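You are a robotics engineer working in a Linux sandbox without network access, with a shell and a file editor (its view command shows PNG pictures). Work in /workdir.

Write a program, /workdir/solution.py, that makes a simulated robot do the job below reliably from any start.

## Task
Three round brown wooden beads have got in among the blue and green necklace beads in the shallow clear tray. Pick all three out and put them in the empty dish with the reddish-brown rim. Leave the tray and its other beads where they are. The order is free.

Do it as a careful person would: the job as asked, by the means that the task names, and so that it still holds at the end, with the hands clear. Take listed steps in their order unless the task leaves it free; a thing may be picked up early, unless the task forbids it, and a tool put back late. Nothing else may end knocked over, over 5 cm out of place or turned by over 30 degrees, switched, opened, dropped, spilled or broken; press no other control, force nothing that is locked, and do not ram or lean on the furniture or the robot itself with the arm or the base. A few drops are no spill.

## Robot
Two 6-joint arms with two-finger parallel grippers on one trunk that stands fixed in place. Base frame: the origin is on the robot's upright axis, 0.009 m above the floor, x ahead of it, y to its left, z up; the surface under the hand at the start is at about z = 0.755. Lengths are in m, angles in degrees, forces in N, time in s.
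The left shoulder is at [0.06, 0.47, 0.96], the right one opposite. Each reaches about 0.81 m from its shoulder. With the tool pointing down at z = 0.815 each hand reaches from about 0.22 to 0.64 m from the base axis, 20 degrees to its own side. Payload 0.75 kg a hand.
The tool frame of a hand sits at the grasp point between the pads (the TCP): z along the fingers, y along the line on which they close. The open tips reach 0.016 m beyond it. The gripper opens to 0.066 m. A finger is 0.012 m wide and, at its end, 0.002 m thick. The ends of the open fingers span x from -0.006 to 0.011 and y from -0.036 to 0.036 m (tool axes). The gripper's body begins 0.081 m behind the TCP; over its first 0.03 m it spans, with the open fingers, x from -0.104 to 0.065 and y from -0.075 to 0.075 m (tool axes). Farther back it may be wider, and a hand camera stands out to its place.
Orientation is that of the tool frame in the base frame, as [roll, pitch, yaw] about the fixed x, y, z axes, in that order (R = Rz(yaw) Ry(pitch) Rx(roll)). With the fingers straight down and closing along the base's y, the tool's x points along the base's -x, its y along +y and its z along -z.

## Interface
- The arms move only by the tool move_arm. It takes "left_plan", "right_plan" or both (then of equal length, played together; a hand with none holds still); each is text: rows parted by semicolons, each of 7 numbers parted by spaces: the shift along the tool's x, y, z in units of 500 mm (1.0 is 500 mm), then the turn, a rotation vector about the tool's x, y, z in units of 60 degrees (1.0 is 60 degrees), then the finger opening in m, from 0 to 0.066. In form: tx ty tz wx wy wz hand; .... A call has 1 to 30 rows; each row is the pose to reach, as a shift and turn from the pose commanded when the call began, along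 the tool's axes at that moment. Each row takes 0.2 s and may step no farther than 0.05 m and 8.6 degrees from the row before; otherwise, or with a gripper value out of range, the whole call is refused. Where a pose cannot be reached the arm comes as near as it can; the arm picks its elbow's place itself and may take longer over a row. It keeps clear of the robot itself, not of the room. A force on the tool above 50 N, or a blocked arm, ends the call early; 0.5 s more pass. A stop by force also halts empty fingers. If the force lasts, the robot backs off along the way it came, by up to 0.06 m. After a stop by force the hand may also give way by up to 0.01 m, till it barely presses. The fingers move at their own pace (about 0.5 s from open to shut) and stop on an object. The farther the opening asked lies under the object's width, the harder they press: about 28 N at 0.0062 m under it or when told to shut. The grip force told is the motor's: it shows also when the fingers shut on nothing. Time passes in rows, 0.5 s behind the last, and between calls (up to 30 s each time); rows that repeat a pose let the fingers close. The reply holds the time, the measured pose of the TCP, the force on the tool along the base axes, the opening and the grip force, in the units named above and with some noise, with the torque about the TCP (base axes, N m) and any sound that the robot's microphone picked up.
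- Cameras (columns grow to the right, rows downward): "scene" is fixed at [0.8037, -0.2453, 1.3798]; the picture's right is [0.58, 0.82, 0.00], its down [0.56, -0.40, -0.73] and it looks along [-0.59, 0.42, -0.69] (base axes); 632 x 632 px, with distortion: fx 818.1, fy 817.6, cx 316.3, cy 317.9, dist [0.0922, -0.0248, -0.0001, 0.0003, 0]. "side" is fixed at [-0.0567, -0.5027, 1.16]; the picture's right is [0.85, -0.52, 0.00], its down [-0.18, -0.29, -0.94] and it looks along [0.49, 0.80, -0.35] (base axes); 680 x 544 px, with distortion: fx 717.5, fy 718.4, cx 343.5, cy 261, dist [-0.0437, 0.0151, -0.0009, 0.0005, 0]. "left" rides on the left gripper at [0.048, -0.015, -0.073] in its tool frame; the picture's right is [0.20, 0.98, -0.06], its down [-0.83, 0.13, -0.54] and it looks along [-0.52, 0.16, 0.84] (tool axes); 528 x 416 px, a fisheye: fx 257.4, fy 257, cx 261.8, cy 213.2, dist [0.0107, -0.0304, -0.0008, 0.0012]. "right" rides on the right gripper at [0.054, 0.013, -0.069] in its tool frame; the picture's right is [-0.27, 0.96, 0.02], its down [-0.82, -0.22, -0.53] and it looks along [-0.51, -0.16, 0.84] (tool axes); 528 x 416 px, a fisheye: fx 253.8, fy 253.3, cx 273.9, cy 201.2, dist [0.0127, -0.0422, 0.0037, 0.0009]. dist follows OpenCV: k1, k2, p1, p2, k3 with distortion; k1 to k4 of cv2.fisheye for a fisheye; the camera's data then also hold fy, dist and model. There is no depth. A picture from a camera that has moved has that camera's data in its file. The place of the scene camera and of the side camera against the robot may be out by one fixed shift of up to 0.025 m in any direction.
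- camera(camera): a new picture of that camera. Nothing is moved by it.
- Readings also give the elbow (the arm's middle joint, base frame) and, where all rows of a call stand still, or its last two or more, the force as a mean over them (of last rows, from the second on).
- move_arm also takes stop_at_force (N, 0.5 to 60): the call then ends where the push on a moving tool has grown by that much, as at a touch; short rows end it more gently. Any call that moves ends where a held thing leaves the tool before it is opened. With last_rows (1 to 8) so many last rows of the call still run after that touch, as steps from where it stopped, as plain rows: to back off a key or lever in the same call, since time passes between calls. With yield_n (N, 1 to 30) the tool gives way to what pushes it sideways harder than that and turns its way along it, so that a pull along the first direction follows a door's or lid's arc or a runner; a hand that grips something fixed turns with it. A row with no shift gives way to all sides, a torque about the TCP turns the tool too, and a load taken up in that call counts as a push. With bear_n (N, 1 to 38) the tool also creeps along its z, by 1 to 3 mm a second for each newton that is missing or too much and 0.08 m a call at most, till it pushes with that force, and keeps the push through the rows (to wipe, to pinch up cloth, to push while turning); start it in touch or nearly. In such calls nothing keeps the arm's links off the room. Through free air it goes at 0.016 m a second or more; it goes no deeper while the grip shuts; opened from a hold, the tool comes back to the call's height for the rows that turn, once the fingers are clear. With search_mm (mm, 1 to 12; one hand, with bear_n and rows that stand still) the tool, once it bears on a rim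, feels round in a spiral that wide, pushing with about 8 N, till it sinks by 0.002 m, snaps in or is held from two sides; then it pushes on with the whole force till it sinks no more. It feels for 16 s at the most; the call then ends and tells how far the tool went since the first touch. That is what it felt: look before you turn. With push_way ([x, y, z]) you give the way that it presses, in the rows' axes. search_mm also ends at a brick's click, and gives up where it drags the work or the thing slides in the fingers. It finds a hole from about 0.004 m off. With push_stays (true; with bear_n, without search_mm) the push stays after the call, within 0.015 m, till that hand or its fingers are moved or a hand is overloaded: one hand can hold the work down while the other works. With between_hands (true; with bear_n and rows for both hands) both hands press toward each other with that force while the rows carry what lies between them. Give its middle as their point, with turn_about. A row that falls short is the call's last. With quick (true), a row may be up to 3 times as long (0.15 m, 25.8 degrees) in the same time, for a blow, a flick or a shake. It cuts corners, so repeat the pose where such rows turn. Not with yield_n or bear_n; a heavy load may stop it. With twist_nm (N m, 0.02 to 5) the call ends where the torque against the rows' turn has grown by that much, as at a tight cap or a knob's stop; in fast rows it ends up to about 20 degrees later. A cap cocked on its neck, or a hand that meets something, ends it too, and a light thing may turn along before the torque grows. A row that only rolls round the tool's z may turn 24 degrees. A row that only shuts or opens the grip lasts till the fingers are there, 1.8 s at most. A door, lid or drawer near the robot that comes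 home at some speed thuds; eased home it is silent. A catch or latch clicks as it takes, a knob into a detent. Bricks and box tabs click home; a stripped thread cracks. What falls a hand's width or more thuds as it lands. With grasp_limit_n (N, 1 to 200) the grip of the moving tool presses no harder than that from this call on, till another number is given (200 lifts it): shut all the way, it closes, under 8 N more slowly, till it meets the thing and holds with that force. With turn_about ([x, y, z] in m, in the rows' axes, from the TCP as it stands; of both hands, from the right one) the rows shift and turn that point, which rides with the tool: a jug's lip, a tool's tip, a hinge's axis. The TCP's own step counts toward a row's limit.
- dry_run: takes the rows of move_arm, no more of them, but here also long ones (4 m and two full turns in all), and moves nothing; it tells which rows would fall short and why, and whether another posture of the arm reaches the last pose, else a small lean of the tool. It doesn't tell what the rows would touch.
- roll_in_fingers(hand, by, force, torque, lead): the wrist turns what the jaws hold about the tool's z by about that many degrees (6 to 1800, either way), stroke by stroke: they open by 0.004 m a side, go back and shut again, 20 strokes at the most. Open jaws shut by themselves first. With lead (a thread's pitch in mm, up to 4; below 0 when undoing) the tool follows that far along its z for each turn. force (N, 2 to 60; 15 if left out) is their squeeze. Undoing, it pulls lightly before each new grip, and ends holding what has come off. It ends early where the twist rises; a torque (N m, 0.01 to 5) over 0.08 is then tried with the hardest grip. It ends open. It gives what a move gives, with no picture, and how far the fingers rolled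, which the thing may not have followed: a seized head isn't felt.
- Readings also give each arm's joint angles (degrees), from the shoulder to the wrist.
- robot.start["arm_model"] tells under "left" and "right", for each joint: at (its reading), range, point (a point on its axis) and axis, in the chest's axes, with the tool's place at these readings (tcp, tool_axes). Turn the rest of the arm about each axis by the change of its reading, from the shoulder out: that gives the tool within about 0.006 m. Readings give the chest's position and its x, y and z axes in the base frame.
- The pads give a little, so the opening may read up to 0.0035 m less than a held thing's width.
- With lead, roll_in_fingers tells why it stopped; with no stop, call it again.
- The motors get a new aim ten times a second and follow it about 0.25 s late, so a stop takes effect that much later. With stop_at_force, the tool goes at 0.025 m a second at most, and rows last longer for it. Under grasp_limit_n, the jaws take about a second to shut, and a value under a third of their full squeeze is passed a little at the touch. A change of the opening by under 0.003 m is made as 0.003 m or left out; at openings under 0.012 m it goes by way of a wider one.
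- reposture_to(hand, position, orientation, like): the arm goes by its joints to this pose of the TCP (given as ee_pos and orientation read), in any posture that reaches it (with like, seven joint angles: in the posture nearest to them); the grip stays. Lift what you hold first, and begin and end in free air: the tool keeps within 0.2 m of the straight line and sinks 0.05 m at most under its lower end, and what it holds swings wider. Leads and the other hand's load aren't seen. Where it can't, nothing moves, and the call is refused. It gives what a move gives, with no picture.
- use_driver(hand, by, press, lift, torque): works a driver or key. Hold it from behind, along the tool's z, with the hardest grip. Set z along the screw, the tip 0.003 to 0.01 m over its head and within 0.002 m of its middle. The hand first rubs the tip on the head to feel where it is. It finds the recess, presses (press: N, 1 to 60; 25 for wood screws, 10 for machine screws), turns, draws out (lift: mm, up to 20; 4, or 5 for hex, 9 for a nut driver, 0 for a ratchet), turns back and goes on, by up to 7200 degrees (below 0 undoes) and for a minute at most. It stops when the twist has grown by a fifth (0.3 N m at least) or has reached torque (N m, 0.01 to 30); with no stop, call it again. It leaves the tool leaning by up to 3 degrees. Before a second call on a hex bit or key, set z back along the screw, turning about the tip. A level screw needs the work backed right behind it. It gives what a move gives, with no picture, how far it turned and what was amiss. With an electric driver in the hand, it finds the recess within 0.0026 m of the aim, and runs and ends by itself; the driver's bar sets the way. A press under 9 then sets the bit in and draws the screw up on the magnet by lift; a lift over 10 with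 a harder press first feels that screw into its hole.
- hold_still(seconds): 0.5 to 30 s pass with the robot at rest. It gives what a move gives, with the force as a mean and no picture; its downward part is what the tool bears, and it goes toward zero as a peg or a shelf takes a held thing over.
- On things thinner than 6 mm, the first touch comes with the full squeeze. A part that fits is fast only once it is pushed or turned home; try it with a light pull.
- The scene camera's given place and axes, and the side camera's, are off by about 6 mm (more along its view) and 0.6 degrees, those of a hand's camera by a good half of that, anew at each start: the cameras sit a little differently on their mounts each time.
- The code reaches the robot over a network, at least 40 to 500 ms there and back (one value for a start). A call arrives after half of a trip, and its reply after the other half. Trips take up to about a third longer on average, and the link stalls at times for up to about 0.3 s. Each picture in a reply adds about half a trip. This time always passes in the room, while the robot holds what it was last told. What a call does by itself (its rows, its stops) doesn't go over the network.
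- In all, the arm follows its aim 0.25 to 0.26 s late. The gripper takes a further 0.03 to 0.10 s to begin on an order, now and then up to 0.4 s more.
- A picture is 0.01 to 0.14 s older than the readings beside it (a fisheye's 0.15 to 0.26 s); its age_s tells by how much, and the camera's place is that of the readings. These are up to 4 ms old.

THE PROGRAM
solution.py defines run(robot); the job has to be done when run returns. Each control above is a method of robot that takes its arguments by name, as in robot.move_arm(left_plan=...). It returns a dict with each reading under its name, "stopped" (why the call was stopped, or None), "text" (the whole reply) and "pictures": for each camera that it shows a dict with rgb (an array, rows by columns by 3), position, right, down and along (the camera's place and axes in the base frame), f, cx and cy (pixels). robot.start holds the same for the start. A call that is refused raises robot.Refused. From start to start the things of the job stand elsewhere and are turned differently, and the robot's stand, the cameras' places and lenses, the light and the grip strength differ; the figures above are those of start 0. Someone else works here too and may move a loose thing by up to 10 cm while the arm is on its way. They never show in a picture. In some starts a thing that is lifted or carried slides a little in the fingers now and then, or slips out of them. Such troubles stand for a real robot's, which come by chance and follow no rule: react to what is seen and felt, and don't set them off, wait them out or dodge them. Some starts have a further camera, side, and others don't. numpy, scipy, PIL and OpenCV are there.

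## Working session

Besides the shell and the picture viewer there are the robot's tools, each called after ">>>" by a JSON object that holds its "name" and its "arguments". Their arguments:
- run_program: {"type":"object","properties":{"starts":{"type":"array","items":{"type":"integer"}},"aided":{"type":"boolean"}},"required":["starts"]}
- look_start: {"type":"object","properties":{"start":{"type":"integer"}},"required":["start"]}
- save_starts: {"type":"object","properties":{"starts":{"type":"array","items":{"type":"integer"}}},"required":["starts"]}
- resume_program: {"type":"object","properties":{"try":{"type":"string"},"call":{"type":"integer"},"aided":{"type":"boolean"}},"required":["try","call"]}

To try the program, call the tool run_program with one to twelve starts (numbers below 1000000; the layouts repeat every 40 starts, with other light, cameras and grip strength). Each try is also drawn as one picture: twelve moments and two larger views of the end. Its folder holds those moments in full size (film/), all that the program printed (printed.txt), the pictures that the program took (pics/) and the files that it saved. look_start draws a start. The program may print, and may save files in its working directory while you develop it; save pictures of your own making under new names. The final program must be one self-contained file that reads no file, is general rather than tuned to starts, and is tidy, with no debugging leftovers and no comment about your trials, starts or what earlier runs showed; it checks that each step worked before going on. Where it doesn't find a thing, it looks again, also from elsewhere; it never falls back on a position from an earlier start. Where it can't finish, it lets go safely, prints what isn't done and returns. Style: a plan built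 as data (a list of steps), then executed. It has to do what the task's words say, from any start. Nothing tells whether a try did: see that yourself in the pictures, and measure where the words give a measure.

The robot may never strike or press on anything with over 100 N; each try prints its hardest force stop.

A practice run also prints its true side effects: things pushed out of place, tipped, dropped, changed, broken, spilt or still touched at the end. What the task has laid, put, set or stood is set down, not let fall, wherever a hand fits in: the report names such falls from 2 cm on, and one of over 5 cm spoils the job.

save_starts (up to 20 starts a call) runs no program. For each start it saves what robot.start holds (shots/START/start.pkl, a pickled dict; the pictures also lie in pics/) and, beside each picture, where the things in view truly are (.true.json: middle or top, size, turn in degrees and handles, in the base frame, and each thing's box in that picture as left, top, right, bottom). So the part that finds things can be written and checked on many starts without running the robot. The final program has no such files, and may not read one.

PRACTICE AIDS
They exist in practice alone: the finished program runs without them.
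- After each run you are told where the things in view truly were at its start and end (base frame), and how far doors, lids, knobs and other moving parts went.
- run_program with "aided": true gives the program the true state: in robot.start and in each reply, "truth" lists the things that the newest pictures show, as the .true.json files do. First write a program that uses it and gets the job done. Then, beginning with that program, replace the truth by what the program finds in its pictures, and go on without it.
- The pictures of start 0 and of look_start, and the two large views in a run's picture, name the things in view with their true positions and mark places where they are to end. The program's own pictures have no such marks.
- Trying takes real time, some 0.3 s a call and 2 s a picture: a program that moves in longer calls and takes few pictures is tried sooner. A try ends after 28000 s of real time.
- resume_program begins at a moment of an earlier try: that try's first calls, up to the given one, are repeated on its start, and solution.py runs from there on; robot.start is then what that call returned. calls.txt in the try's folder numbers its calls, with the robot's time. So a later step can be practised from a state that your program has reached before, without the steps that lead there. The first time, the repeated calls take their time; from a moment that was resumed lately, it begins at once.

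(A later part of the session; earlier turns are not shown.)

```bash
cd /workdir/dev; ls; wc -l src/*; cat src/1_head.py src/3_arm.py
```

```text
D.npy
a.png
b.png
beads.py
build.py
dbg.sh
ed.py
id2_body.py
id_body.py
jl.py
kin.py
m_left.png
m_right.png
m_scene.png
m_scene2.png
m_scene3.png
m_side.png
mk_trace.py
mont.py
plot.py
replay.py
show.py
sol.py
src
src_v1
t_cal.py
t_coarse.py
t_discs.py
t_drop.py
t_finger.py
t_hand.py
t_j2.py
t_j3.py
t_j4.py
t_j5.py
t_map.py
t_reach.py
t_start.py
t_tall.py
t_trace.py
t_trace2.py
t_trace3.py
t_trace4.py
t_v2.py
tr
trays.png
truth.py
view.py
  156 src/1_head.py
  372 src/2_vision.py
  264 src/3_arm.py
   80 src/4_plan.py
  432 src/5_job.py
   49 src/8_inject.py
   72 src/9_dev.py
 1425 total
"""Pick the three wooden beads out of the clear tray and set them down in the brown-rimmed dish.

All cameras together give rough places. The working arm then calibrates itself on its own
fingertips and on the beads, plans each grasp around the tray's walls and the other beads, and
closes in under its hand camera. Lengths are in metres, angles in radians.
"""
from collections import Counter, deque, namedtuple
from copy import copy
from functools import partial
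from itertools import chain, cycle, product

import cv2
import numpy as np
from scipy import ndimage
from scipy.optimize import least_squares, linear_sum_assignment, nnls
from scipy.spatial.transform import Rotation

DEG = np.pi / 180
UP = np.array([0.0, 0.0, 1.0])

# Rough sizes of the things; the pictures and touch refine them.
BEAD_COUNT = 3
BEAD_WIDTH = 0.0177
TRAY_LENGTHS, TRAY_WIDTHS = (5.0, 6.0), (3.7, 4.5)  # in bead widths
TRAY_RIM = 0.0047  # above a wooden bead's middle
DISH_RIM = 0.015  # likewise
DISH_DEPTH = 0.021
DISH_RADII = (0.044, 0.064)
BENCH_HEIGHTS = np.arange(0.5, 1.05, 0.004)

# The robot. Tool frame: z along the fingers, y along their closing line.
OPEN = 0.066
EMPTY_GAP = 0.0125  # fingers that shut farther hold no wooden bead
TIP_Z = 0.016
TIP_X = (-0.00154, 0.00825)
TIP_THICKNESS = 0.00186
EDGE_SLOPE, FACE_SLOPE, BACK_SLOPE, BACK_EDGE_SLOPE = 0.3465, 0.0926, 0.4254, 0.2046
PINCH = np.array([np.mean(TIP_X), 0.0, 0.012])  # where the middle of a held bead belongs
HAND_SPHERES = np.array([[0, 0.055, -0.095, 0.03], [0, -0.055, -0.095, 0.03],
                         [-0.085, 0, -0.125, 0.035], [0, 0, -0.14, 0.04], [0, 0, -0.2, 0.045]])
STAND_FRONT, STAND_TOP = 0.18, 0.835
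TOOL_DOWN = np.diag([-1.0, 1.0, -1.0])
JOINTS = [0, 1, 3, 4, 5, 6]  # the readings that move
LEAST_FOLD = 8 * DEG  # half the elbow's bend
MOST_ROLL = 125 * DEG
PLAY = np.array([0.12, 0, 0.42, 0.2, 0.25, 0.2]) * DEG  # how far friction keeps each joint behind its aim
PLAY_PER_REACH = np.array([0, 2.3, 0, 0, 0, 0]) * DEG
REVERSAL_COSTS = np.array([1, 25, 8, 1, 3, 0])
ARM_LEEWAY = np.array([0.1 * DEG] + [2.5 * DEG] * 5 + [0.0007] * 3)

# The way of working.
GRIP_FORCE = 15
CARRY_HEIGHT = 0.043
RELEASE = 0.008  # how much wider than a bead the fingers open in the dish
RING_SEEN, TRAY_SEEN = 0.2, 0.33  # least scores
MOST_MISSES = 16
LOOKOUT_HEIGHT = 0.28
LOOKOUTS = [(0.24, 0), (0.36, 40), (0.3, -25), (0.42, 15)]  # distance from the shoulder, degrees inward
# Viewpoints: distance of the fingers, side lean and roll in degrees.
CALIBRATION_VIEWS = [(0.12, 0, 0), (0.08, 0, -60), (0.08, -18, -20), (0.065, 0, 0), (0.08, 18, 20), (0.08, 0, 60)]
SURVEY_VIEWS = [(0.075, 0, -50), (0.075, 0, 0), (0.075, 0, 50)]
RUN_UP = 0.05
# Stages of closing in from there: distance to go, and the miss allowed along the tool's axes.
APPROACH = [(0.03, (0.003, 0.003, 0.006)), (0.015, (0.0012, 0.001, 0.003)),
            (0.007, (0.0015, 0.0015, 0.003)), (0.0, (0.0018, 0.0018, 0.0012))]

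Pose = namedtuple("Pose", "place axes")


class Miss(Exception):
    """A step did not work out."""


# ---------------------------------------------------------------- geometry

def unit(vectors):
    vectors = np.asarray(vectors, float)
    return vectors / np.linalg.norm(vectors, axis=-1, keepdims=True)


def length(vectors):
    return np.linalg.norm(vectors, axis=-1)


def apart(a, b):
    """Distance as seen from above."""
    return length(np.asarray(a)[..., :2] - np.asarray(b)[..., :2])


def at_height(place, height):
    return np.r_[place[:2], height]


def cross_axes(way):
    """Two unit vectors at right angles to a direction and to each other."""
    first = unit(np.cross(way, np.eye(3)[np.argmin(np.abs(way))]))
    return np.array([first, np.cross(unit(way), first)])


def turn(vectors):
    return Rotation.from_rotvec(vectors).as_matrix()


def turn_vector(matrix):
    return Rotation.from_matrix(matrix).as_rotvec()


def orthonormal(matrix):
    u, _, v = np.linalg.svd(matrix)
    return u @ v


def risk(room):
    """Cost of passing something at this distance."""
    return np.logaddexp(0, (0.0005 - room) / 0.0008)


def crossing(starts, throughs):
    """The point nearest to some lines, and its greatest distance from them."""
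    starts = np.asarray(starts)
    across = np.array([np.eye(3) - np.outer(way, way) for way in unit(throughs - starts)])
    point = np.linalg.lstsq(across.sum(0), np.einsum("nij,nj->i", across, starts), rcond=None)[0]
    return point, length(np.einsum("nij,nj->ni", across, point - starts)).max()


def circle(count):
    angles = np.arange(count) * 2 * np.pi / count
    return np.c_[np.cos(angles), np.sin(angles)]


def best_circle(points, low, high, tolerance):
    """Middle, radius and inliers of the circle that most of the points lie on, or None."""
    if len(points) < 8:
        return None
    trios = points[np.random.default_rng(0).integers(len(points), size=(120, 3))]
    lhs = 2 * (trios[:, 1:] - trios[:, :1])
    rhs = (trios[:, 1:] ** 2 - trios[:, :1] ** 2).sum(2)
    sound = np.abs(np.linalg.det(lhs)) > 1e-3 * high ** 2
    middles = np.linalg.solve(lhs[sound], rhs[sound, :, None])[..., 0]
    radii = length(trios[sound, 0] - middles)
    sound = (radii > low) & (radii < high)
    if not sound.any():
        return None
    misses = length(points - middles[sound, None]) - radii[sound, None]
    miss = misses[np.argmin(np.minimum(misses ** 2, tolerance ** 2).sum(1))]
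    for _ in range(3):
        on = np.abs(miss) < tolerance
        if on.sum() < 8:
            return None
        fit = np.linalg.lstsq(np.c_[2 * points[on], np.ones(on.sum())],
                              (points[on] ** 2).sum(1), rcond=None)[0]
        middle, radius = fit[:2], length(points[on] - fit[:2]).mean()
        miss = length(points - middle) - radius
    return (middle, radius, on) if low < radius < high else None


# ---------------------------------------------------------------- the arm

class Arm:
    """One arm with its hand camera. Places are calibrated ones; an attitude is the tool's
    lean away from the shoulder, its lean to the side and its roll."""

    def __init__(self, robot, hand):
        model, chest = robot.start["arm_model"][hand], np.array(robot.start["chest position"])
        self.robot, self.hand = robot, hand
        self.zero = np.radians(model["at"])[JOINTS]
        self.lowest, self.highest = np.radians(model["range"])[JOINTS].T
        self.pivots = chest + np.array(model["point"])[JOINTS]
        self.spins = unit(np.array(model["axis"])[JOINTS])
        self.tool = Pose(chest + model["tcp"], orthonormal(np.transpose(model["tool_axes"])))
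        self.shoulder, elbow, wrist = self.pivots[[1, 2, 4]]
        self.links = length(elbow - self.shoulder) + length(wrist - elbow)
        self.least_rise = np.arcsin(unit(elbow - self.shoulder)[2]) + self.zero[1] - self.highest[1] + 1.5 * DEG
        self.hand_length = length(self.tool.place - wrist) + PINCH[2]
        view = View(robot.start["pictures"][hand])
        self.told_mount = Pose((view.place - self.tool.place) @ self.tool.axes, self.tool.axes.T @ view.axes)
        self.mount = self.told_mount
        self.errors = np.zeros(9)  # of the joints' readings, and of the hand's place on the wrist
        self.joints = self.zero
        self.aim = Pose(self.tool.place, TOOL_DOWN)  # the pose last commanded
        self.slack = np.zeros(6)  # how far the aim leads to overcome the joints' friction
        self.opening, self.gap = OPEN, robot.start[hand + "_finger_gap"]

    def chain(self, joints):
        """The tool's pose at these joint angles, and its rates of change with them."""
        axes, shift, pivots, spins = np.eye(3), np.zeros(3), [], []
        for pivot, spin, step in zip(self.pivots, self.spins, turn(self.spins * (joints - self.zero)[:, None])):
            pivots.append(axes @ pivot + shift)
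            spins.append(axes @ spin)
            shift, axes = shift + axes @ (pivot - step @ pivot), axes @ step
        place = axes @ self.tool.place + shift
        return Pose(place, axes @ self.tool.axes), np.c_[np.cross(spins, place - pivots), spins].T

    def forward(self, joints):
        return self.chain(joints)[0]

    def inverse(self, pose, joints):
        for _ in range(40):
            (place, axes), rates = self.chain(joints)
            miss = np.r_[pose.place - place, turn_vector(pose.axes @ axes.T)]
            if length(miss) < 1e-6:
                break
            step = np.linalg.solve(rates.T @ rates + 1e-5 * np.eye(6), rates.T @ miss)
            joints = joints + step / max(1, length(step) / 0.2)
        return joints

    def true_tool(self, joints, errors):
        place, axes = self.forward(joints + errors[:6])
        return Pose(place + axes @ errors[6:], axes)

    def camera(self, joints, errors):
        place, axes = self.true_tool(joints, errors)
        return Pose(place + axes @ self.mount.place, axes @ self.mount.axes)

    def pinch(self):
        place, axes = self.true_tool(self.joints, self.errors)
        return Pose(place + axes @ PINCH, axes)

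    def polar(self, point):
        """Distance and bearing from the shoulder's upright axis, and height."""
        x, y = point[:2] - self.shoulder[:2]
        return np.array([np.hypot(x, y), np.arctan2(y, x), point[2]])

    def point(self, distance, bearing, height):
        return np.r_[self.shoulder[:2] + distance * np.array([np.cos(bearing), np.sin(bearing)]), height]

    def axes(self, point, attitudes):
        lean, side, roll = np.transpose(attitudes)
        return (turn(self.polar(point)[1] * UP) @ turn(np.stack([side, -lean, 0 * lean], -1))
                @ TOOL_DOWN @ turn(np.multiply.outer(roll, UP)))

    def attitude(self, pose):
        local = turn(-self.polar(pose.place)[1] * UP) @ pose.axes
        x, y, z = local[:, 2]
        lean, side = np.array([x, y]) / np.sinc(np.arctan2(np.hypot(x, y), -z) / np.pi)
        rolled = self.axes(pose.place, (lean, side, 0)).T @ pose.axes
        return np.array([lean, side, np.arctan2(rolled[1, 0], rolled[0, 0])])

    def strain(self, places, axes):
        """Cost of these poses of the pinch point: it grows as the elbow straightens, and is infinite
        unless they are well within the joints' ranges."""
        fingers = axes[..., 2]
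        wrist = places - self.hand_length * fingers - self.shoulder
        fold = np.arccos(np.minimum(length(wrist) / self.links, 0.999))
        rise = np.arcsin(unit(wrist)[..., 2])
        outward, slope = (fingers * unit(wrist * [1, 1, 0])).sum(-1), rise - fold
        along_forearm = outward * np.cos(slope) + fingers[..., 2] * np.sin(slope)
        below_forearm = outward * np.sin(slope) - fingers[..., 2] * np.cos(slope)
        able = ((fold > LEAST_FOLD) & (rise + fold > self.least_rise - self.errors[1])
                & (below_forearm > 0.3) & (along_forearm > -0.45))
        return np.where(able, 0.008 / fold ** 2, np.inf)

    def hand_room(self, places, axes, floor):
        """Distance of the gripper's body from a floor and from the robot's stand."""
        spheres = np.r_[HAND_SPHERES, [[*self.mount.place - 0.018 * self.mount.axes[:, 2], 0.015]]]
        x, _, z = np.moveaxis(places[..., None] + axes @ spheres[:, :3].T, -2, 0)
        stand = np.hypot(np.maximum(x - STAND_FRONT, 0), np.maximum(z - STAND_TOP, 0))
        return (np.minimum(z - floor, stand - 0.012) - spheres[:, 3]).min(-1)

    def facing(self, point, standoff=0.0, side=0.0, roll=0.0):
        """The pose that points the fingers at a point from a distance, as upright and as near to the
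        given side lean and roll as the arm allows, or None."""
        changes = np.mgrid[-40:57:2, -24:25:6, -75:76:15].reshape(3, -1).T * DEG
        attitudes = changes + (0, side, roll)
        axes = self.axes(point, attitudes)
        places = point - standoff * axes[..., 2]
        room = self.hand_room(places, axes, point[2])
        costs = changes ** 2 @ (1, 2, 0.5) + risk(room / 8) + self.strain(places, axes)
        costs[(room < 0) | (np.abs(attitudes[:, 2]) > MOST_ROLL)] = np.inf
        return Pose(places[costs.argmin()], axes[costs.argmin()]) if costs.min() < np.inf else None

    def joints_for(self, pose, near):
        tool = Pose(pose.place - pose.axes @ (PINCH + self.errors[6:]), pose.axes)
        return self.inverse(tool, near + self.errors[:6]) - self.errors[:6]

    def arc(self, pose, shares):
        """Poses at shares of the way to a pose, on an arc around the shoulder."""
        start, end = (np.r_[self.polar(p.place), self.attitude(p)] for p in (self.pinch(), pose))
        states = start + np.outer(shares, end - start)
        places = [self.point(*state[:3]) for state in states]
        return [Pose(place, self.axes(place, state[3:])) for place, state in zip(places, states)]

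    def steps_to(self, pose, stride, swing):
        """How many steps of a given length and angle it takes to a pose."""
        if pose is None:
            raise Miss("the place is out of reach")
        now = self.pinch()
        angles = np.r_[self.polar(pose.place)[1] - self.polar(now.place)[1], self.attitude(pose) - self.attitude(now)]
        return 1 + int(max(length(pose.place - now.place) / stride, length(angles) / swing))

    def go(self, pose, pace=0.02):
        """Bring the pinch point smoothly to a pose."""
        phases = np.linspace(0, np.pi, self.steps_to(pose, pace, 4.5 * DEG) + 2)[1:]
        path = [self.joints]
        for waypoint in self.arc(pose, (1 - np.cos(phases)) / 2):
            path.append(self.joints_for(waypoint, path[-1]))
        self.drive(path, 15)

    def glide(self, pose):
        """Go to a pose without sinking under it, in short legs that each make good the last one's sag."""
        shares = np.linspace(0, 1, self.steps_to(pose, 0.07, 30 * DEG) + 1)[1:]
        for place, axes in self.arc(pose, shares):
            sag = pose.place[2] - self.pinch().place[2]
            if sag > 0.008:
                self.shift(sag * UP, pace=0.008)
            self.go(Pose(at_height(place, max(place[2], pose.place[2])), axes), pace=0.009)

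    def nudge(self, pose, tolerance):
        """A short, exact move. A joint that reverses lands less surely, so a little of the attitude,
        and of the tolerance along the tool's axes, is given up to keep the joints going their way."""
        exact = self.joints_for(pose, self.joints) - self.joints
        rates = self.chain(self.joints + self.errors[:6])[1]
        weighted = np.r_[3 * (rates[:3].T @ pose.axes / tolerance).T, rates[3:] / (0.6 * DEG)]

        def option(signs):
            sizes, miss = nnls(weighted * signs, weighted @ exact, maxiter=200)
            return miss ** 2 + REVERSAL_COSTS @ (self.slack * signs <= 0), sizes * signs

        step = min(map(option, product((-1, 1), repeat=6)), key=lambda costed: costed[0])[1]
        self.drive(self.joints + np.outer((0, 0.2, 0.65, 1), step), 100)

    def drive(self, path, keenness):
        """Follow a path of joint angles, with the aim leading each joint by what friction takes."""
        slackened, aims = self.forward(self.joints + self.slack), []
        shift, twist = self.aim.place - slackened.place, self.aim.axes @ slackened.axes.T
        for joints, step in zip(path[1:], np.diff(path, axis=0)):
            place, axes = self.forward(joints)
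            play = PLAY + PLAY_PER_REACH * apart(place - self.hand_length * axes[:, 2], self.shoulder)
            self.slack = np.clip(self.slack + keenness * step, -play, play)
            place, axes = self.forward(np.clip(joints + self.slack, self.lowest, self.highest))
            aims.append(Pose(place + shift, twist @ axes))
        self.follow(aims + aims[-1:] * 2)

    def shift(self, way, pace=0.02):
        place, axes = self.pinch()
        self.go(Pose(place + way, axes), pace)

    def set_fingers(self, opening):
        self.opening = opening
        self.follow([self.aim] * 2)

    def follow(self, aims):
        """Send a path of the tool's poses as rows of allowed length."""
        path = [self.aim]
        for aim in aims:
            place, axes = path[-1]
            shift, twist = aim.place - place, turn_vector(axes.T @ aim.axes)
            rows = 1 + int(max(length(shift) / 0.045, length(twist) / (7.5 * DEG)))
            path += [Pose(place + share * shift, axes @ turn(share * twist)) for share in np.arange(1, rows + 1) / rows]
        for first in range(1, len(path), 28):
            self.send(path[first:first + 28])

    def send(self, aims):
        origin = self.aim
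        rows = [[*(place - origin.place) @ origin.axes / 0.5, *turn_vector(origin.axes.T @ axes) / (60 * DEG),
                 self.opening] for place, axes in aims]
        plan = "; ".join(" ".join(f"{value:.6f}" for value in row) for row in rows)
        try:
            reply = self.robot.move_arm(**{self.hand + "_plan": plan}, grasp_limit_n=GRIP_FORCE)
        except self.robot.Refused as refusal:
            raise Miss(f"the move was refused: {refusal}") from refusal
        reached = Pose(np.array(reply[self.hand + "_ee_pos"]),
                       Rotation.from_euler("xyz", reply[self.hand + "_orientation"], degrees=True).as_matrix())
        self.joints = self.inverse(reached, np.radians(reply[self.hand + "_joint angles"])[JOINTS])
        self.aim, self.gap = aims[-1], reply[self.hand + "_finger_gap"]
        if reply["stopped"]:
            self.aim, self.slack = reached, np.zeros(6)
            raise Miss(reply["stopped"])
        if self.opening == 0 and not self.holding():
            raise Miss("there is no bead between the fingers")

    def holding(self):
        return self.opening == 0 and self.gap > EMPTY_GAP

    def look(self):
        """A new view from the hand camera, at its calibrated place."""
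        view = take_view(self.robot, self.hand)
        axes = view.axes @ self.told_mount.axes.T
        self.joints = self.inverse(Pose(view.place - axes @ self.told_mount.place, axes), self.joints)
        return view.at(self.camera(self.joints, self.errors))


# Beads seen in one view: the arm's joint angles, the beads' numbers, their rays in camera axes and half angles.
Sighting = namedtuple("Sighting", "joints numbers rays angles")


def pair_up(seen, known):
    """Indices of the seen and the known places that match under a common shift, and that shift."""
    def under(shift):
        gaps = np.minimum(apart(seen[:, None] + shift, known), 0.008)
        rows, columns = linear_sum_assignment(gaps)
        close = gaps[rows, columns] < 0.008
        return gaps[rows, columns].sum() + 0.15 * length(shift[:2]), rows[close], columns[close], shift

    return min((under(k - s) for s in seen for k in known), key=lambda pairing: pairing[0])[1:]


def fit_beads(arm, sightings, places, width, leeway):
    """The beads' places and width, and the arm's errors within their leeway, that fit all sightings."""
    def ray_misses(x):
        sideways, sizes = [], []
        for joints, numbers, rays, angles in sightings:
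            camera = arm.camera(joints, arm.errors + x[:9] * leeway)
            towards = x[10:].reshape(-1, 3)[numbers] - camera.place
            sideways.append(towards - rays @ camera.axes.T * length(towards)[:, None])
            sizes.append(2 * np.sin(angles) * length(towards) - x[9])
        return np.concatenate(sideways), np.concatenate(sizes)

    def misses(x):
        sideways, sizes = ray_misses(x)
        heights = x[12::3]
        return np.r_[sideways.ravel() / 0.0002, sizes / 0.0005, (heights - heights.mean()) / 0.0004,
                     (x[9] - width) / 0.0008, x[:9]]

    x = least_squares(misses, np.r_[np.zeros(9), width, places.ravel()], loss="soft_l1", f_scale=3,
                      x_scale="jac", max_nfev=60).x
    scatter = np.percentile(length(ray_misses(x)[0]), 90)
    return x[10:].reshape(-1, 3), x[9], arm.errors + x[:9] * leeway, scatter
```

```bash
cd /workdir/dev; cat src/4_plan.py src/5_job.py
```

```text
# ---------------------------------------------------------------- room for the fingers

def balls(middles, radius):
    middles = np.reshape(middles, (-1, 3))
    return np.c_[middles, np.full(len(middles), radius)]


def wall_balls(rim):
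    """Small balls that fill the wall under the points of a rim."""
    return balls([rim - depth * UP for depth in (0, 0.004, 0.008)], 0.0008)


def tray_rim(tray):
    return np.concatenate([np.linspace(a, b, 45) for a, b in zip(tray.corners, np.roll(tray.corners, 1, 0))])


def dish_rim(dish):
    return dish.middle + np.c_[circle(150) * dish.radius, np.zeros(150)]


def finger_room(places, axes, gaps, obstacles):
    """For each pose of the pinch point, the least distance from the obstacles (balls) to the wedges
    that the fingers sweep between the two gaps."""
    obstacles = obstacles[apart(obstacles, places.mean(0)) < 0.035 + np.ptp(places, axis=0).max()]
    if not len(obstacles):
        return np.ones(len(places))
    x, y, z = np.moveaxis((obstacles[:, :3] - places[:, None]) @ axes + PINCH, -1, 0)
    back = np.maximum(TIP_Z - z, 0)
    outside = np.stack([
        (np.abs(x - PINCH[0]) - np.ptp(TIP_X) / 2 - EDGE_SLOPE * back) / np.hypot(1, EDGE_SLOPE),
        np.maximum(min(gaps) / 2 - np.abs(y),
                   (np.abs(y) - max(gaps) / 2 - TIP_THICKNESS - BACK_SLOPE * back) / np.hypot(1, BACK_SLOPE)),
        z - TIP_Z], -1)
    distances = length(np.maximum(outside, 0)) + np.minimum(outside.max(-1), 0)
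    return (distances - obstacles[:, 3]).min(1)


# The bead's place, the tool's axes, the bead's offset from the pinch point along them, and the opening.
Grasp = namedtuple("Grasp", "cost bead axes offset opening")


def best_grasp(arm, bead, width, obstacles, failed):
    """The grasp of a bead that leaves the most room to the groups of obstacles and is unlike
    the grasps that failed, or None."""
    attitudes = np.mgrid[-28:57:4, -30:31:6, -120:121:10].reshape(3, -1).T * DEG
    axes = arm.axes(bead, attitudes)
    room = arm.hand_room(bead, axes, bead[2])
    awkwardness = (0.35 * length(attitudes[:, :2]) ** 2 + 0.015 * attitudes[:, 2] ** 2 + axes[:, 2, 1] ** 2
                   + risk(room / 8) + np.maximum(arm.strain(bead, axes), arm.strain(bead - RUN_UP * axes[..., 2], axes)))
    for grasp in failed:
        if length(grasp.bead - bead) < width / 2:
            awkwardness += 0.2 + 0.5 * np.exp(-4 * ((axes - grasp.axes) ** 2).sum((1, 2)))
    able = np.isfinite(awkwardness) & (room > 0)
    if not able.any():
        return None
    awkwardness, axes = awkwardness[able], axes[able]
    grasps = []
    for across, deeper, margin in product((-0.002, 0, 0.002), (0, 0.0015), (0.0017, 0.0028, 0.004)):
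        offset, opening = np.array([across, 0, -deeper]), width + 2 * margin
        places = bead - axes @ offset
        tips = np.array(list(product(TIP_X, (-opening / 2, opening / 2), [TIP_Z]))) - PINCH
        floor_room = places[:, 2] + (axes[:, 2] @ tips.T).min(1) - bead[2] + width / 2
        costs = awkwardness + 0.5 * risk(floor_room) + 2 * risk(margin) + 50 * abs(across) - 70 * deeper
        for group in obstacles:
            costs = costs + risk(finger_room(places, axes, (width, opening), group))
        grasps.append(Grasp(costs.min(), bead, axes[costs.argmin()], offset, opening))
    return min(grasps, key=lambda grasp: grasp.cost)


def free_spot(dish, others, width, axes):
    """A place for a bead's middle on the dish's floor, clear of the beads already there."""
    spots = dish.middle - DISH_DEPTH * UP + width / 2 * UP + np.c_[
        np.concatenate([circle(24) * dish.radius * share for share in (0.3, 0.45)]), np.zeros(48)]
    others = balls(others, width / 2)
    bead_room = apart(spots[:, None], others).min(1, initial=1) - width
    room = np.minimum(bead_room, finger_room(spots, axes, (width, width + RELEASE), others))
    costs = risk(room / 3) + 15 * apart(spots, dish.middle) - 2 * (spots - dish.middle) @ axes[:, 2]
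    return spots[costs.argmin()]


# ---------------------------------------------------------------- the steps

class Job:
    """What is known so far."""

    def __init__(self, robot):
        self.robot = robot
        self.arms = [Arm(robot, hand) for hand in ("left", "right")]
        self.arm = None  # the working one
        self.calibrated = False
        self.level_shift = 0.0  # from the heights that the other cameras give to the working arm's
        self.lookouts = chain([None], cycle(LOOKOUTS))
        self.searched = deque(maxlen=2)  # rings within which the hand camera lately found no bead
        self.group = None  # middle of the beads to be fetched next
        self.beads = np.zeros((0, 3))
        self.width = BEAD_WIDTH
        self.tray = self.dish = self.grasp = None
        self.obstacles = []
        self.tried = []  # grasps
        self.in_dish = []

    def holding(self):
        return self.arm is not None and self.arm.holding()

    def loose(self, place):
        return apart(place, self.dish.middle) > self.dish.radius - self.width / 4

    def heights(self):
        return [self.group[2]] if self.calibrated else BENCH_HEIGHTS


def go_to_lookout(job, arm, lookout):
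    """Take an arm high over its own side of the bench."""
    distance, inward = lookout
    height = arm.tool.place[2]
    if job.group is not None:
        height = max(job.group[2] - min(job.level_shift, 0) + LOOKOUT_HEIGHT, STAND_TOP + 0.08)
    if arm.pinch().place[2] < height - 0.08:
        reach, bearing, _ = arm.polar(arm.pinch().place)
        arm.go(arm.facing(arm.point(min(reach, 0.5), bearing, height)))
    arm.go(arm.facing(arm.point(distance, -inward * DEG * np.sign(arm.shoulder[1]), height)))


def look_around(job):
    """Views from all cameras, each time with the hands at another lookout."""
    lookout = next(job.lookouts)
    if lookout is None:
        return [View(picture) for picture in job.robot.start["pictures"].values()]
    for arm in sorted(job.arms, key=lambda arm: arm is not job.arm):
        go_to_lookout(job, arm, lookout)
    views = [take_view(job.robot, name) for name in job.robot.start["pictures"]
             if job.arm is None or name != job.arm.hand]
    views = [view.at(Pose(view.place + job.level_shift * UP, view.axes)) for view in views]
    return views if job.arm is None else views + [job.arm.look()]


def locate(job):
    """Rough places of the loose beads and of the dish."""
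    views = look_around(job)

    def take_best(ignored):
        groups = find_bead_groups(views, job.heights(), ignored)
        if groups:
            job.group = max(groups, key=lambda group: group.score).middle

    if not job.calibrated:
        take_best([job.searched] * len(views))
    if job.group is None:
        raise Miss("no wooden beads in sight")
    rings = [find_ring(view, np.array([0.5, 0, job.group[2] + DISH_RIM]), 0.75, 0.002) for view in views]
    best = max(rings, key=lambda ring: ring.score + sum(
        other.score for other in rings if apart(ring.middle, other.middle) < 0.07))
    print("rings", [(r.middle, round(r.score, 2)) for r in rings])  # DEV
    if best.score < RING_SEEN:
        raise Miss("the dish is not in sight")
    job.dish = best
    take_best([[ring if apart(ring.middle, best.middle) < 0.07 else best, *job.searched] for ring in rings])
    print("group", job.group, "dish", best)  # DEV


def choose_arm(job):
    """Work with the arm that needs to lean its tool least, and park the other."""
    def effort(arm):
        poses = arm.facing(job.group), arm.facing(job.dish.middle)
        if None in poses:
            return 10 + apart(job.group, arm.shoulder)
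        leans = [arm.attitude(pose)[0] for pose in poses]
        return leans[0] ** 2 + 0.5 * leans[1] ** 2 + 0.1 * apart(job.group, arm.shoulder) - 0.3 * (arm is job.arm)

    best = min(job.arms, key=effort)
    print("arm", best.hand, [round(effort(a), 2) for a in job.arms])  # DEV
    if best is not job.arm and not job.holding():
        job.arm, job.calibrated = best, False
    for arm in job.arms:
        if arm is not job.arm:
            go_to_lookout(job, arm, LOOKOUTS[0])


def move_group(job, group):
    """Take over a better place of the beads; all other heights go with theirs."""
    rise = group[2] - job.group[2]
    job.group = group
    if not job.calibrated:
        job.level_shift += rise
        job.dish = job.dish._replace(middle=job.dish.middle + rise * UP)


def find_group_nearby(job, standoff):
    """Point the hand camera at the loose beads, following them if they are not where they were."""
    for _ in range(3):
        job.arm.go(job.arm.facing(job.group, standoff))
        view = job.arm.look()
        groups = find_bead_groups([view], job.heights(), [[job.dish]])
        if not groups:
            break
        expected = job.group
        move_group(job, max(groups, key=lambda group: group.score - 8 * apart(group.middle, expected)).middle)
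        print("nearby", job.group)  # DEV
        if apart(job.group, expected) < 0.4 * standoff:
            return view
    job.searched.append(Ring(job.group, 0.05, 0))
    raise Miss("the hand camera does not see the beads")


def measure_beads(job, viewpoints, leeway):
    """Fix the loose beads' places from several viewpoints; gives the views."""
    arm, shots, sightings, places = job.arm, [], [], np.zeros((0, 3))
    for standoff, side, roll in viewpoints:
        pose = arm.facing(job.group, standoff, side * DEG, roll * DEG)
        if pose is None:
            continue
        arm.go(pose)
        view = arm.look()
        shots.append((view, arm.joints))
        found = [(place, disc) for place, disc in beads_in(view, job.group[2], job.width, 0.55)
                 if apart(place, job.group) < 0.1 and job.loose(place)]
        if not found:
            continue
        seen, discs = np.array([place for place, _ in found]), [disc for _, disc in found]
        numbers, shift = np.full(len(seen), -1), 0
        if len(places):
            rows, columns, shift = pair_up(seen, places)
            numbers[rows] = columns
        new = numbers < 0
        numbers[new] = len(places) + np.arange(new.sum())
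        places = np.r_[places, seen[new] + shift]
        sightings.append(Sighting(arm.joints, numbers, np.array([disc.ray for disc in discs]) @ view.axes,
                                  np.array([disc.angle for disc in discs])))
    print("sightings", [list(map(int, s.numbers)) for s in sightings])  # DEV
    if len(sightings) < 0.65 * len(viewpoints):
        raise Miss("the beads show in too few pictures")
    places, width, errors, scatter = fit_beads(arm, sightings, places, job.width, leeway)
    print("fit", places, "w %.2f" % (width * 1e3), errors[:6] / DEG, errors[6:] * 1e3, "scatter %.2f" % (scatter * 1e3))  # DEV
    places = places[np.bincount(np.concatenate([s.numbers for s in sightings])) > len(sightings) / 2]
    if scatter > 0.0018 or not 0 < len(places) <= BEAD_COUNT:
        raise Miss("the pictures of the beads do not agree")
    job.beads, job.width, arm.errors = places, width, errors
    move_group(job, places.mean(0))
    return [view.at(arm.camera(joints, errors)) for view, joints in shots]


def calibrate(job):
    """Find how the camera sits on the hand, and how far the joints' readings are out."""
    arm = job.arm
    arm.opening = OPEN
    views = [find_group_nearby(job, standoff) for standoff in (0.2, 0.13)]
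    fits = [fit_fingers(view.at(arm.told_mount), arm.gap) for view in views]
    fits = [fit for fit in fits if fit is not None]
    print("finger fits", np.array(fits) * 1e3)  # DEV
    if not fits:
        raise Miss("the fingertips do not show clearly")
    change = np.mean(fits, axis=0)
    arm.mount = Pose(arm.told_mount.place + change[:3], turn(change[3:]) @ arm.told_mount.axes)
    measure_beads(job, CALIBRATION_VIEWS, ARM_LEEWAY)
    job.calibrated = True


def sight_dish(job):
    """Update the dish from a new picture; gives the view and how far the dish was off."""
    view = job.arm.look()
    ring = find_ring(view, job.dish.middle, 0.14, 0.0015)
    print("ring", ring)  # DEV
    if ring.score < RING_SEEN:
        raise Miss("the hand camera does not see the dish")
    ring = find_ring(view, ring.middle, 0.01, 0.0005, (ring.radius - 0.0015, ring.radius + 0.0015))
    job.dish, off = ring, apart(ring.middle, job.dish.middle)
    return view, off


def beads_in_dish(job, view):
    height = job.dish.middle[2] - DISH_DEPTH + job.width / 2
    return [place for place, _ in beads_in(view, height, job.width, 0.5) if not job.loose(place)]


def inspect_dish(job):
    """Fix the dish's rim from two sides and count the beads in it."""
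    arm = job.arm
    for _ in range(3):
        views, rings = [], []
        for roll in sorted((-45 * DEG, 45 * DEG), key=lambda roll: abs(roll - arm.attitude(arm.pinch())[2])):
            arm.go(arm.facing(job.dish.middle, 0.09, roll=roll))
            views.append(sight_dish(job)[0])
            rings.append(job.dish)
        middle, scatter = crossing([view.place for view in views], [ring.middle for ring in rings])
        print("dish", middle, "scatter %.2f" % (scatter * 1e3))  # DEV
        if scatter < 0.002 and abs(middle[2] - job.group[2] - DISH_RIM) < 0.025:
            scale = length(middle - views[-1].place) / length(job.dish.middle - views[-1].place)
            job.dish = job.dish._replace(middle=middle, radius=job.dish.radius * scale)
            job.in_dish = max((beads_in_dish(job, view) for view in views), key=len)
            print("in dish", job.dish, job.in_dish)  # DEV
            return
    raise Miss("the pictures of the dish do not agree")


def survey(job):
    """Measure the loose beads and what stands around them."""
    job.arm.opening = OPEN
    find_group_nearby(job, 0.11)
    views = measure_beads(job, SURVEY_VIEWS, 0)
    tray = find_tray(views, job.group + TRAY_RIM * UP, job.width)
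    if tray.score > TRAY_SEEN or job.tray is None:
        job.tray = tray
    job.obstacles = [wall_balls(np.r_[tray_rim(job.tray), dish_rim(job.dish)]),
                     find_small_beads(views, job.group - job.width / 2 * UP)]
    print("tray score %.2f" % tray.score, "small", len(job.obstacles[1]))  # DEV
    job.views = views  # DEV


def choose_grasp(job):
    """Take the bead that is easiest to get at."""
    grasps = [best_grasp(job.arm, bead, job.width,
                         [*job.obstacles, balls(np.delete(job.beads, i, 0), job.width / 2)], job.tried)
              for i, bead in enumerate(job.beads)]
    job.grasp = min(filter(None, grasps), key=lambda grasp: grasp.cost, default=None)
    if job.grasp is None:
        raise Miss("no bead is within reach")
    job.tried.append(job.grasp)
    dev_grasp(job, grasps)  # DEV


def sight_bead(job, bead):
    place = trace_bead(job.arm.look(), bead, job.width)
    if place is None:
        raise Miss("the bead is no longer where it was")
    print("    sight", np.round((place - bead) * 1e3, 1), end=" ")  # DEV
    return place


def close_in(job):
    """Bring the open fingers around the bead, lining up anew at each stage."""
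    arm, (_, bead, axes, offset, opening) = job.arm, job.grasp
    arm.opening = opening
    arm.go(Pose(bead - axes @ (offset + RUN_UP * UP), axes))
    bead = sight_bead(job, bead)
    for standoff, tolerance in APPROACH:
        for lenience in np.linspace(1, 1.8, 7):
            arm.nudge(Pose(bead - axes @ (offset + standoff * UP), axes), tolerance)
            bead = sight_bead(job, bead)
            miss = (bead - arm.pinch().place) @ axes - offset - standoff * UP
            print("standoff", standoff, "miss", np.round(miss * 1e3, 1), "att", np.round(turn_vector(arm.pinch().axes.T @ axes) / DEG, 1), np.sign(arm.slack).astype(int))  # DEV
            if (np.abs(miss) / lenience < tolerance).all():
                break
        else:
            raise Miss("the fingers do not settle on the bead")


def grip(job):
    job.arm.set_fingers(0)
    print("gap %.1f" % (job.arm.gap * 1e3))  # DEV
    if job.arm.gap > job.width + 0.0025:
        job.arm.set_fingers(job.grasp.opening)
        raise Miss("the fingers did not close on the bead alone")


def lift(job):
    job.arm.shift(0.02 * UP, pace=0.006)
    roll = job.arm.attitude(job.arm.pinch())[2]
    job.arm.go(job.arm.facing(job.grasp.bead + CARRY_HEIGHT * UP, roll=roll), pace=0.008)


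def carry(job):
    """Take the bead, low over the bench, to above a free spot in the dish."""
    arm = job.arm
    for _ in range(4):
        over_dish = job.dish.middle + (CARRY_HEIGHT - DISH_RIM) * UP
        pose = arm.facing(over_dish)
        if pose is not None:
            spot = free_spot(job.dish, job.in_dish, job.width, pose.axes)
            pose = arm.facing(at_height(spot, over_dish[2]))
        arm.glide(pose)
        view, off = sight_dish(job)
        if off < 0.004:
            return
        job.in_dish = beads_in_dish(job, view)
    raise Miss("the dish does not stay in place")


def lower(job):
    """Go down in small steps until the dish's floor stops the bead, then ease off. Friction also stalls
    the arm now and then, so the higher above the expected floor, the longer a stall has to last."""
    arm = job.arm
    spot = at_height(arm.pinch().place, job.dish.middle[2] - DISH_DEPTH + job.width / 2)
    axes = (arm.facing(spot - 0.008 * UP) or arm.pinch()).axes
    arm.go(Pose(spot + 0.011 * UP, axes), pace=0.007)
    stalls, easy_aim, height = 0, arm.aim, arm.pinch().place[2] - spot[2]
    while stalls < max(2, 1 + height / 0.0035):
        if height < -0.014:
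            raise Miss("the dish's floor is not where it should be")
        arm.nudge(Pose(arm.pinch().place - 0.0025 * UP, arm.pinch().axes), 0.001)
        before, height = height, arm.pinch().place[2] - spot[2]
        stalls, easy_aim = (stalls + 1, easy_aim) if before - height < 0.0011 else (0, arm.aim)
        print("  lower %.1f" % (height * 1e3))  # DEV
    arm.follow([easy_aim])


def let_go(job):
    job.arm.set_fingers(job.width + RELEASE)
    back_off(job)


def back_off(job):
    """Draw the fingers out of the tray or the dish, and open them fully if they are empty."""
    arm = job.arm
    place, axes = arm.pinch()
    rise = job.group[2] + CARRY_HEIGHT + 0.015 * (not job.holding()) - place[2]
    if rise > 0.005:
        arm.shift(axes[:, 2] * rise / axes[2, 2], pace=0.01)
    if not job.holding():
        arm.opening = OPEN


def recover(job):
    """Get clear after a miss. A bead that has slipped out is looked for under the hand next."""
    arm = job.arm
    if arm is None:
        return
    if arm.opening == 0 and not arm.holding():
        arm.opening = job.width
        if job.loose(arm.pinch().place):
            job.group = at_height(arm.pinch().place, job.group[2])
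    back_off(job)


def confirm(job, count):
    inspect_dish(job)
    if len(job.in_dish) < count:
        raise Miss(f"the dish shows {len(job.in_dish)} wooden beads instead of {count}")


def withdraw(job):
    """Leave the hand open and clear; a bead still held goes back to where it lay."""
    if job.holding():
        for height in (CARRY_HEIGHT, 0.01, 0):
            job.arm.glide(Pose(job.grasp.bead + height * UP, job.grasp.axes))
        let_go(job)
    if job.arm is not None:
        back_off(job)
        go_to_lookout(job, job.arm, LOOKOUTS[0])


# ---------------------------------------------------------------- the plan

# A step is skipped unless it is needed. After its misses, the plan goes back to each of its retries in turn.
Step = namedtuple("Step", "name action needed retries")


def build_plan():
    def unfinished(job):
        return len(job.in_dish) < BEAD_COUNT

    def is_low(job):
        return job.holding() and job.arm.pinch().place[2] < job.grasp.bead[2] + 0.015

    def bead_steps(count):
        def to_place(job):
            return len(job.in_dish) < count

        def to_fetch(job):
            return to_place(job) and not job.holding()

        return [Step("survey", survey, to_fetch, ["survey", "locate"]),
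                Step("choose a grasp", choose_grasp, to_fetch, ["locate"]),
                Step("close in", close_in, to_fetch, ["survey"]),
                Step("grip", grip, to_fetch, ["survey"]),
                Step("lift", lift, is_low, ["survey"]),
                Step("carry", carry, to_place, ["inspect the dish"]),
                Step("lower", lower, to_place, ["inspect the dish"]),
                Step("let go", let_go, to_place, ["inspect the dish"]),
                Step("confirm", partial(confirm, count=count), to_place, ["inspect the dish"])]

    plan = [Step("locate", locate, unfinished, ["locate"]),
            Step("choose the arm", choose_arm, unfinished, ["locate"]),
            Step("calibrate", calibrate, lambda job: not job.calibrated, ["calibrate", "locate"]),
            Step("inspect the dish", inspect_dish, unfinished, ["locate"])]
    for count in range(1, BEAD_COUNT + 1):
        plan += bead_steps(count)
    return plan


def attempt(name, action, job):
    print("==", name, DEV["calls"])  # DEV
    try:
        action(job)
    except Miss as miss:
        print(f"{name}: {miss}")
        dev_miss(name, miss)  # DEV
        return False
    return True


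def execute(plan, job):
    index, misses = 0, Counter()
    while index < len(plan) and sum(misses.values()) < MOST_MISSES:
        step = plan[index]
        if not step.needed(job) or attempt(step.name, step.action, job):
            index += 1
            continue
        retry = step.retries[misses[index] % len(step.retries)]
        misses[index] += 1
        attempt("recover", recover, job)
        index = max(i for i in range(index + 1) if plan[i].name == retry)


def run(robot):
    job = Job(robot)
    execute(build_plan(), job)
    if not any(attempt("withdraw", withdraw, job) for _ in range(3)):
        print("Not done: the hand could not be taken clear.")
    if len(job.in_dish) < BEAD_COUNT:
        print(f"Not done: {BEAD_COUNT - len(job.in_dish)} of the wooden beads are not in the dish.")
    else:
        print("Done: all three wooden beads lie in the dish.")
```

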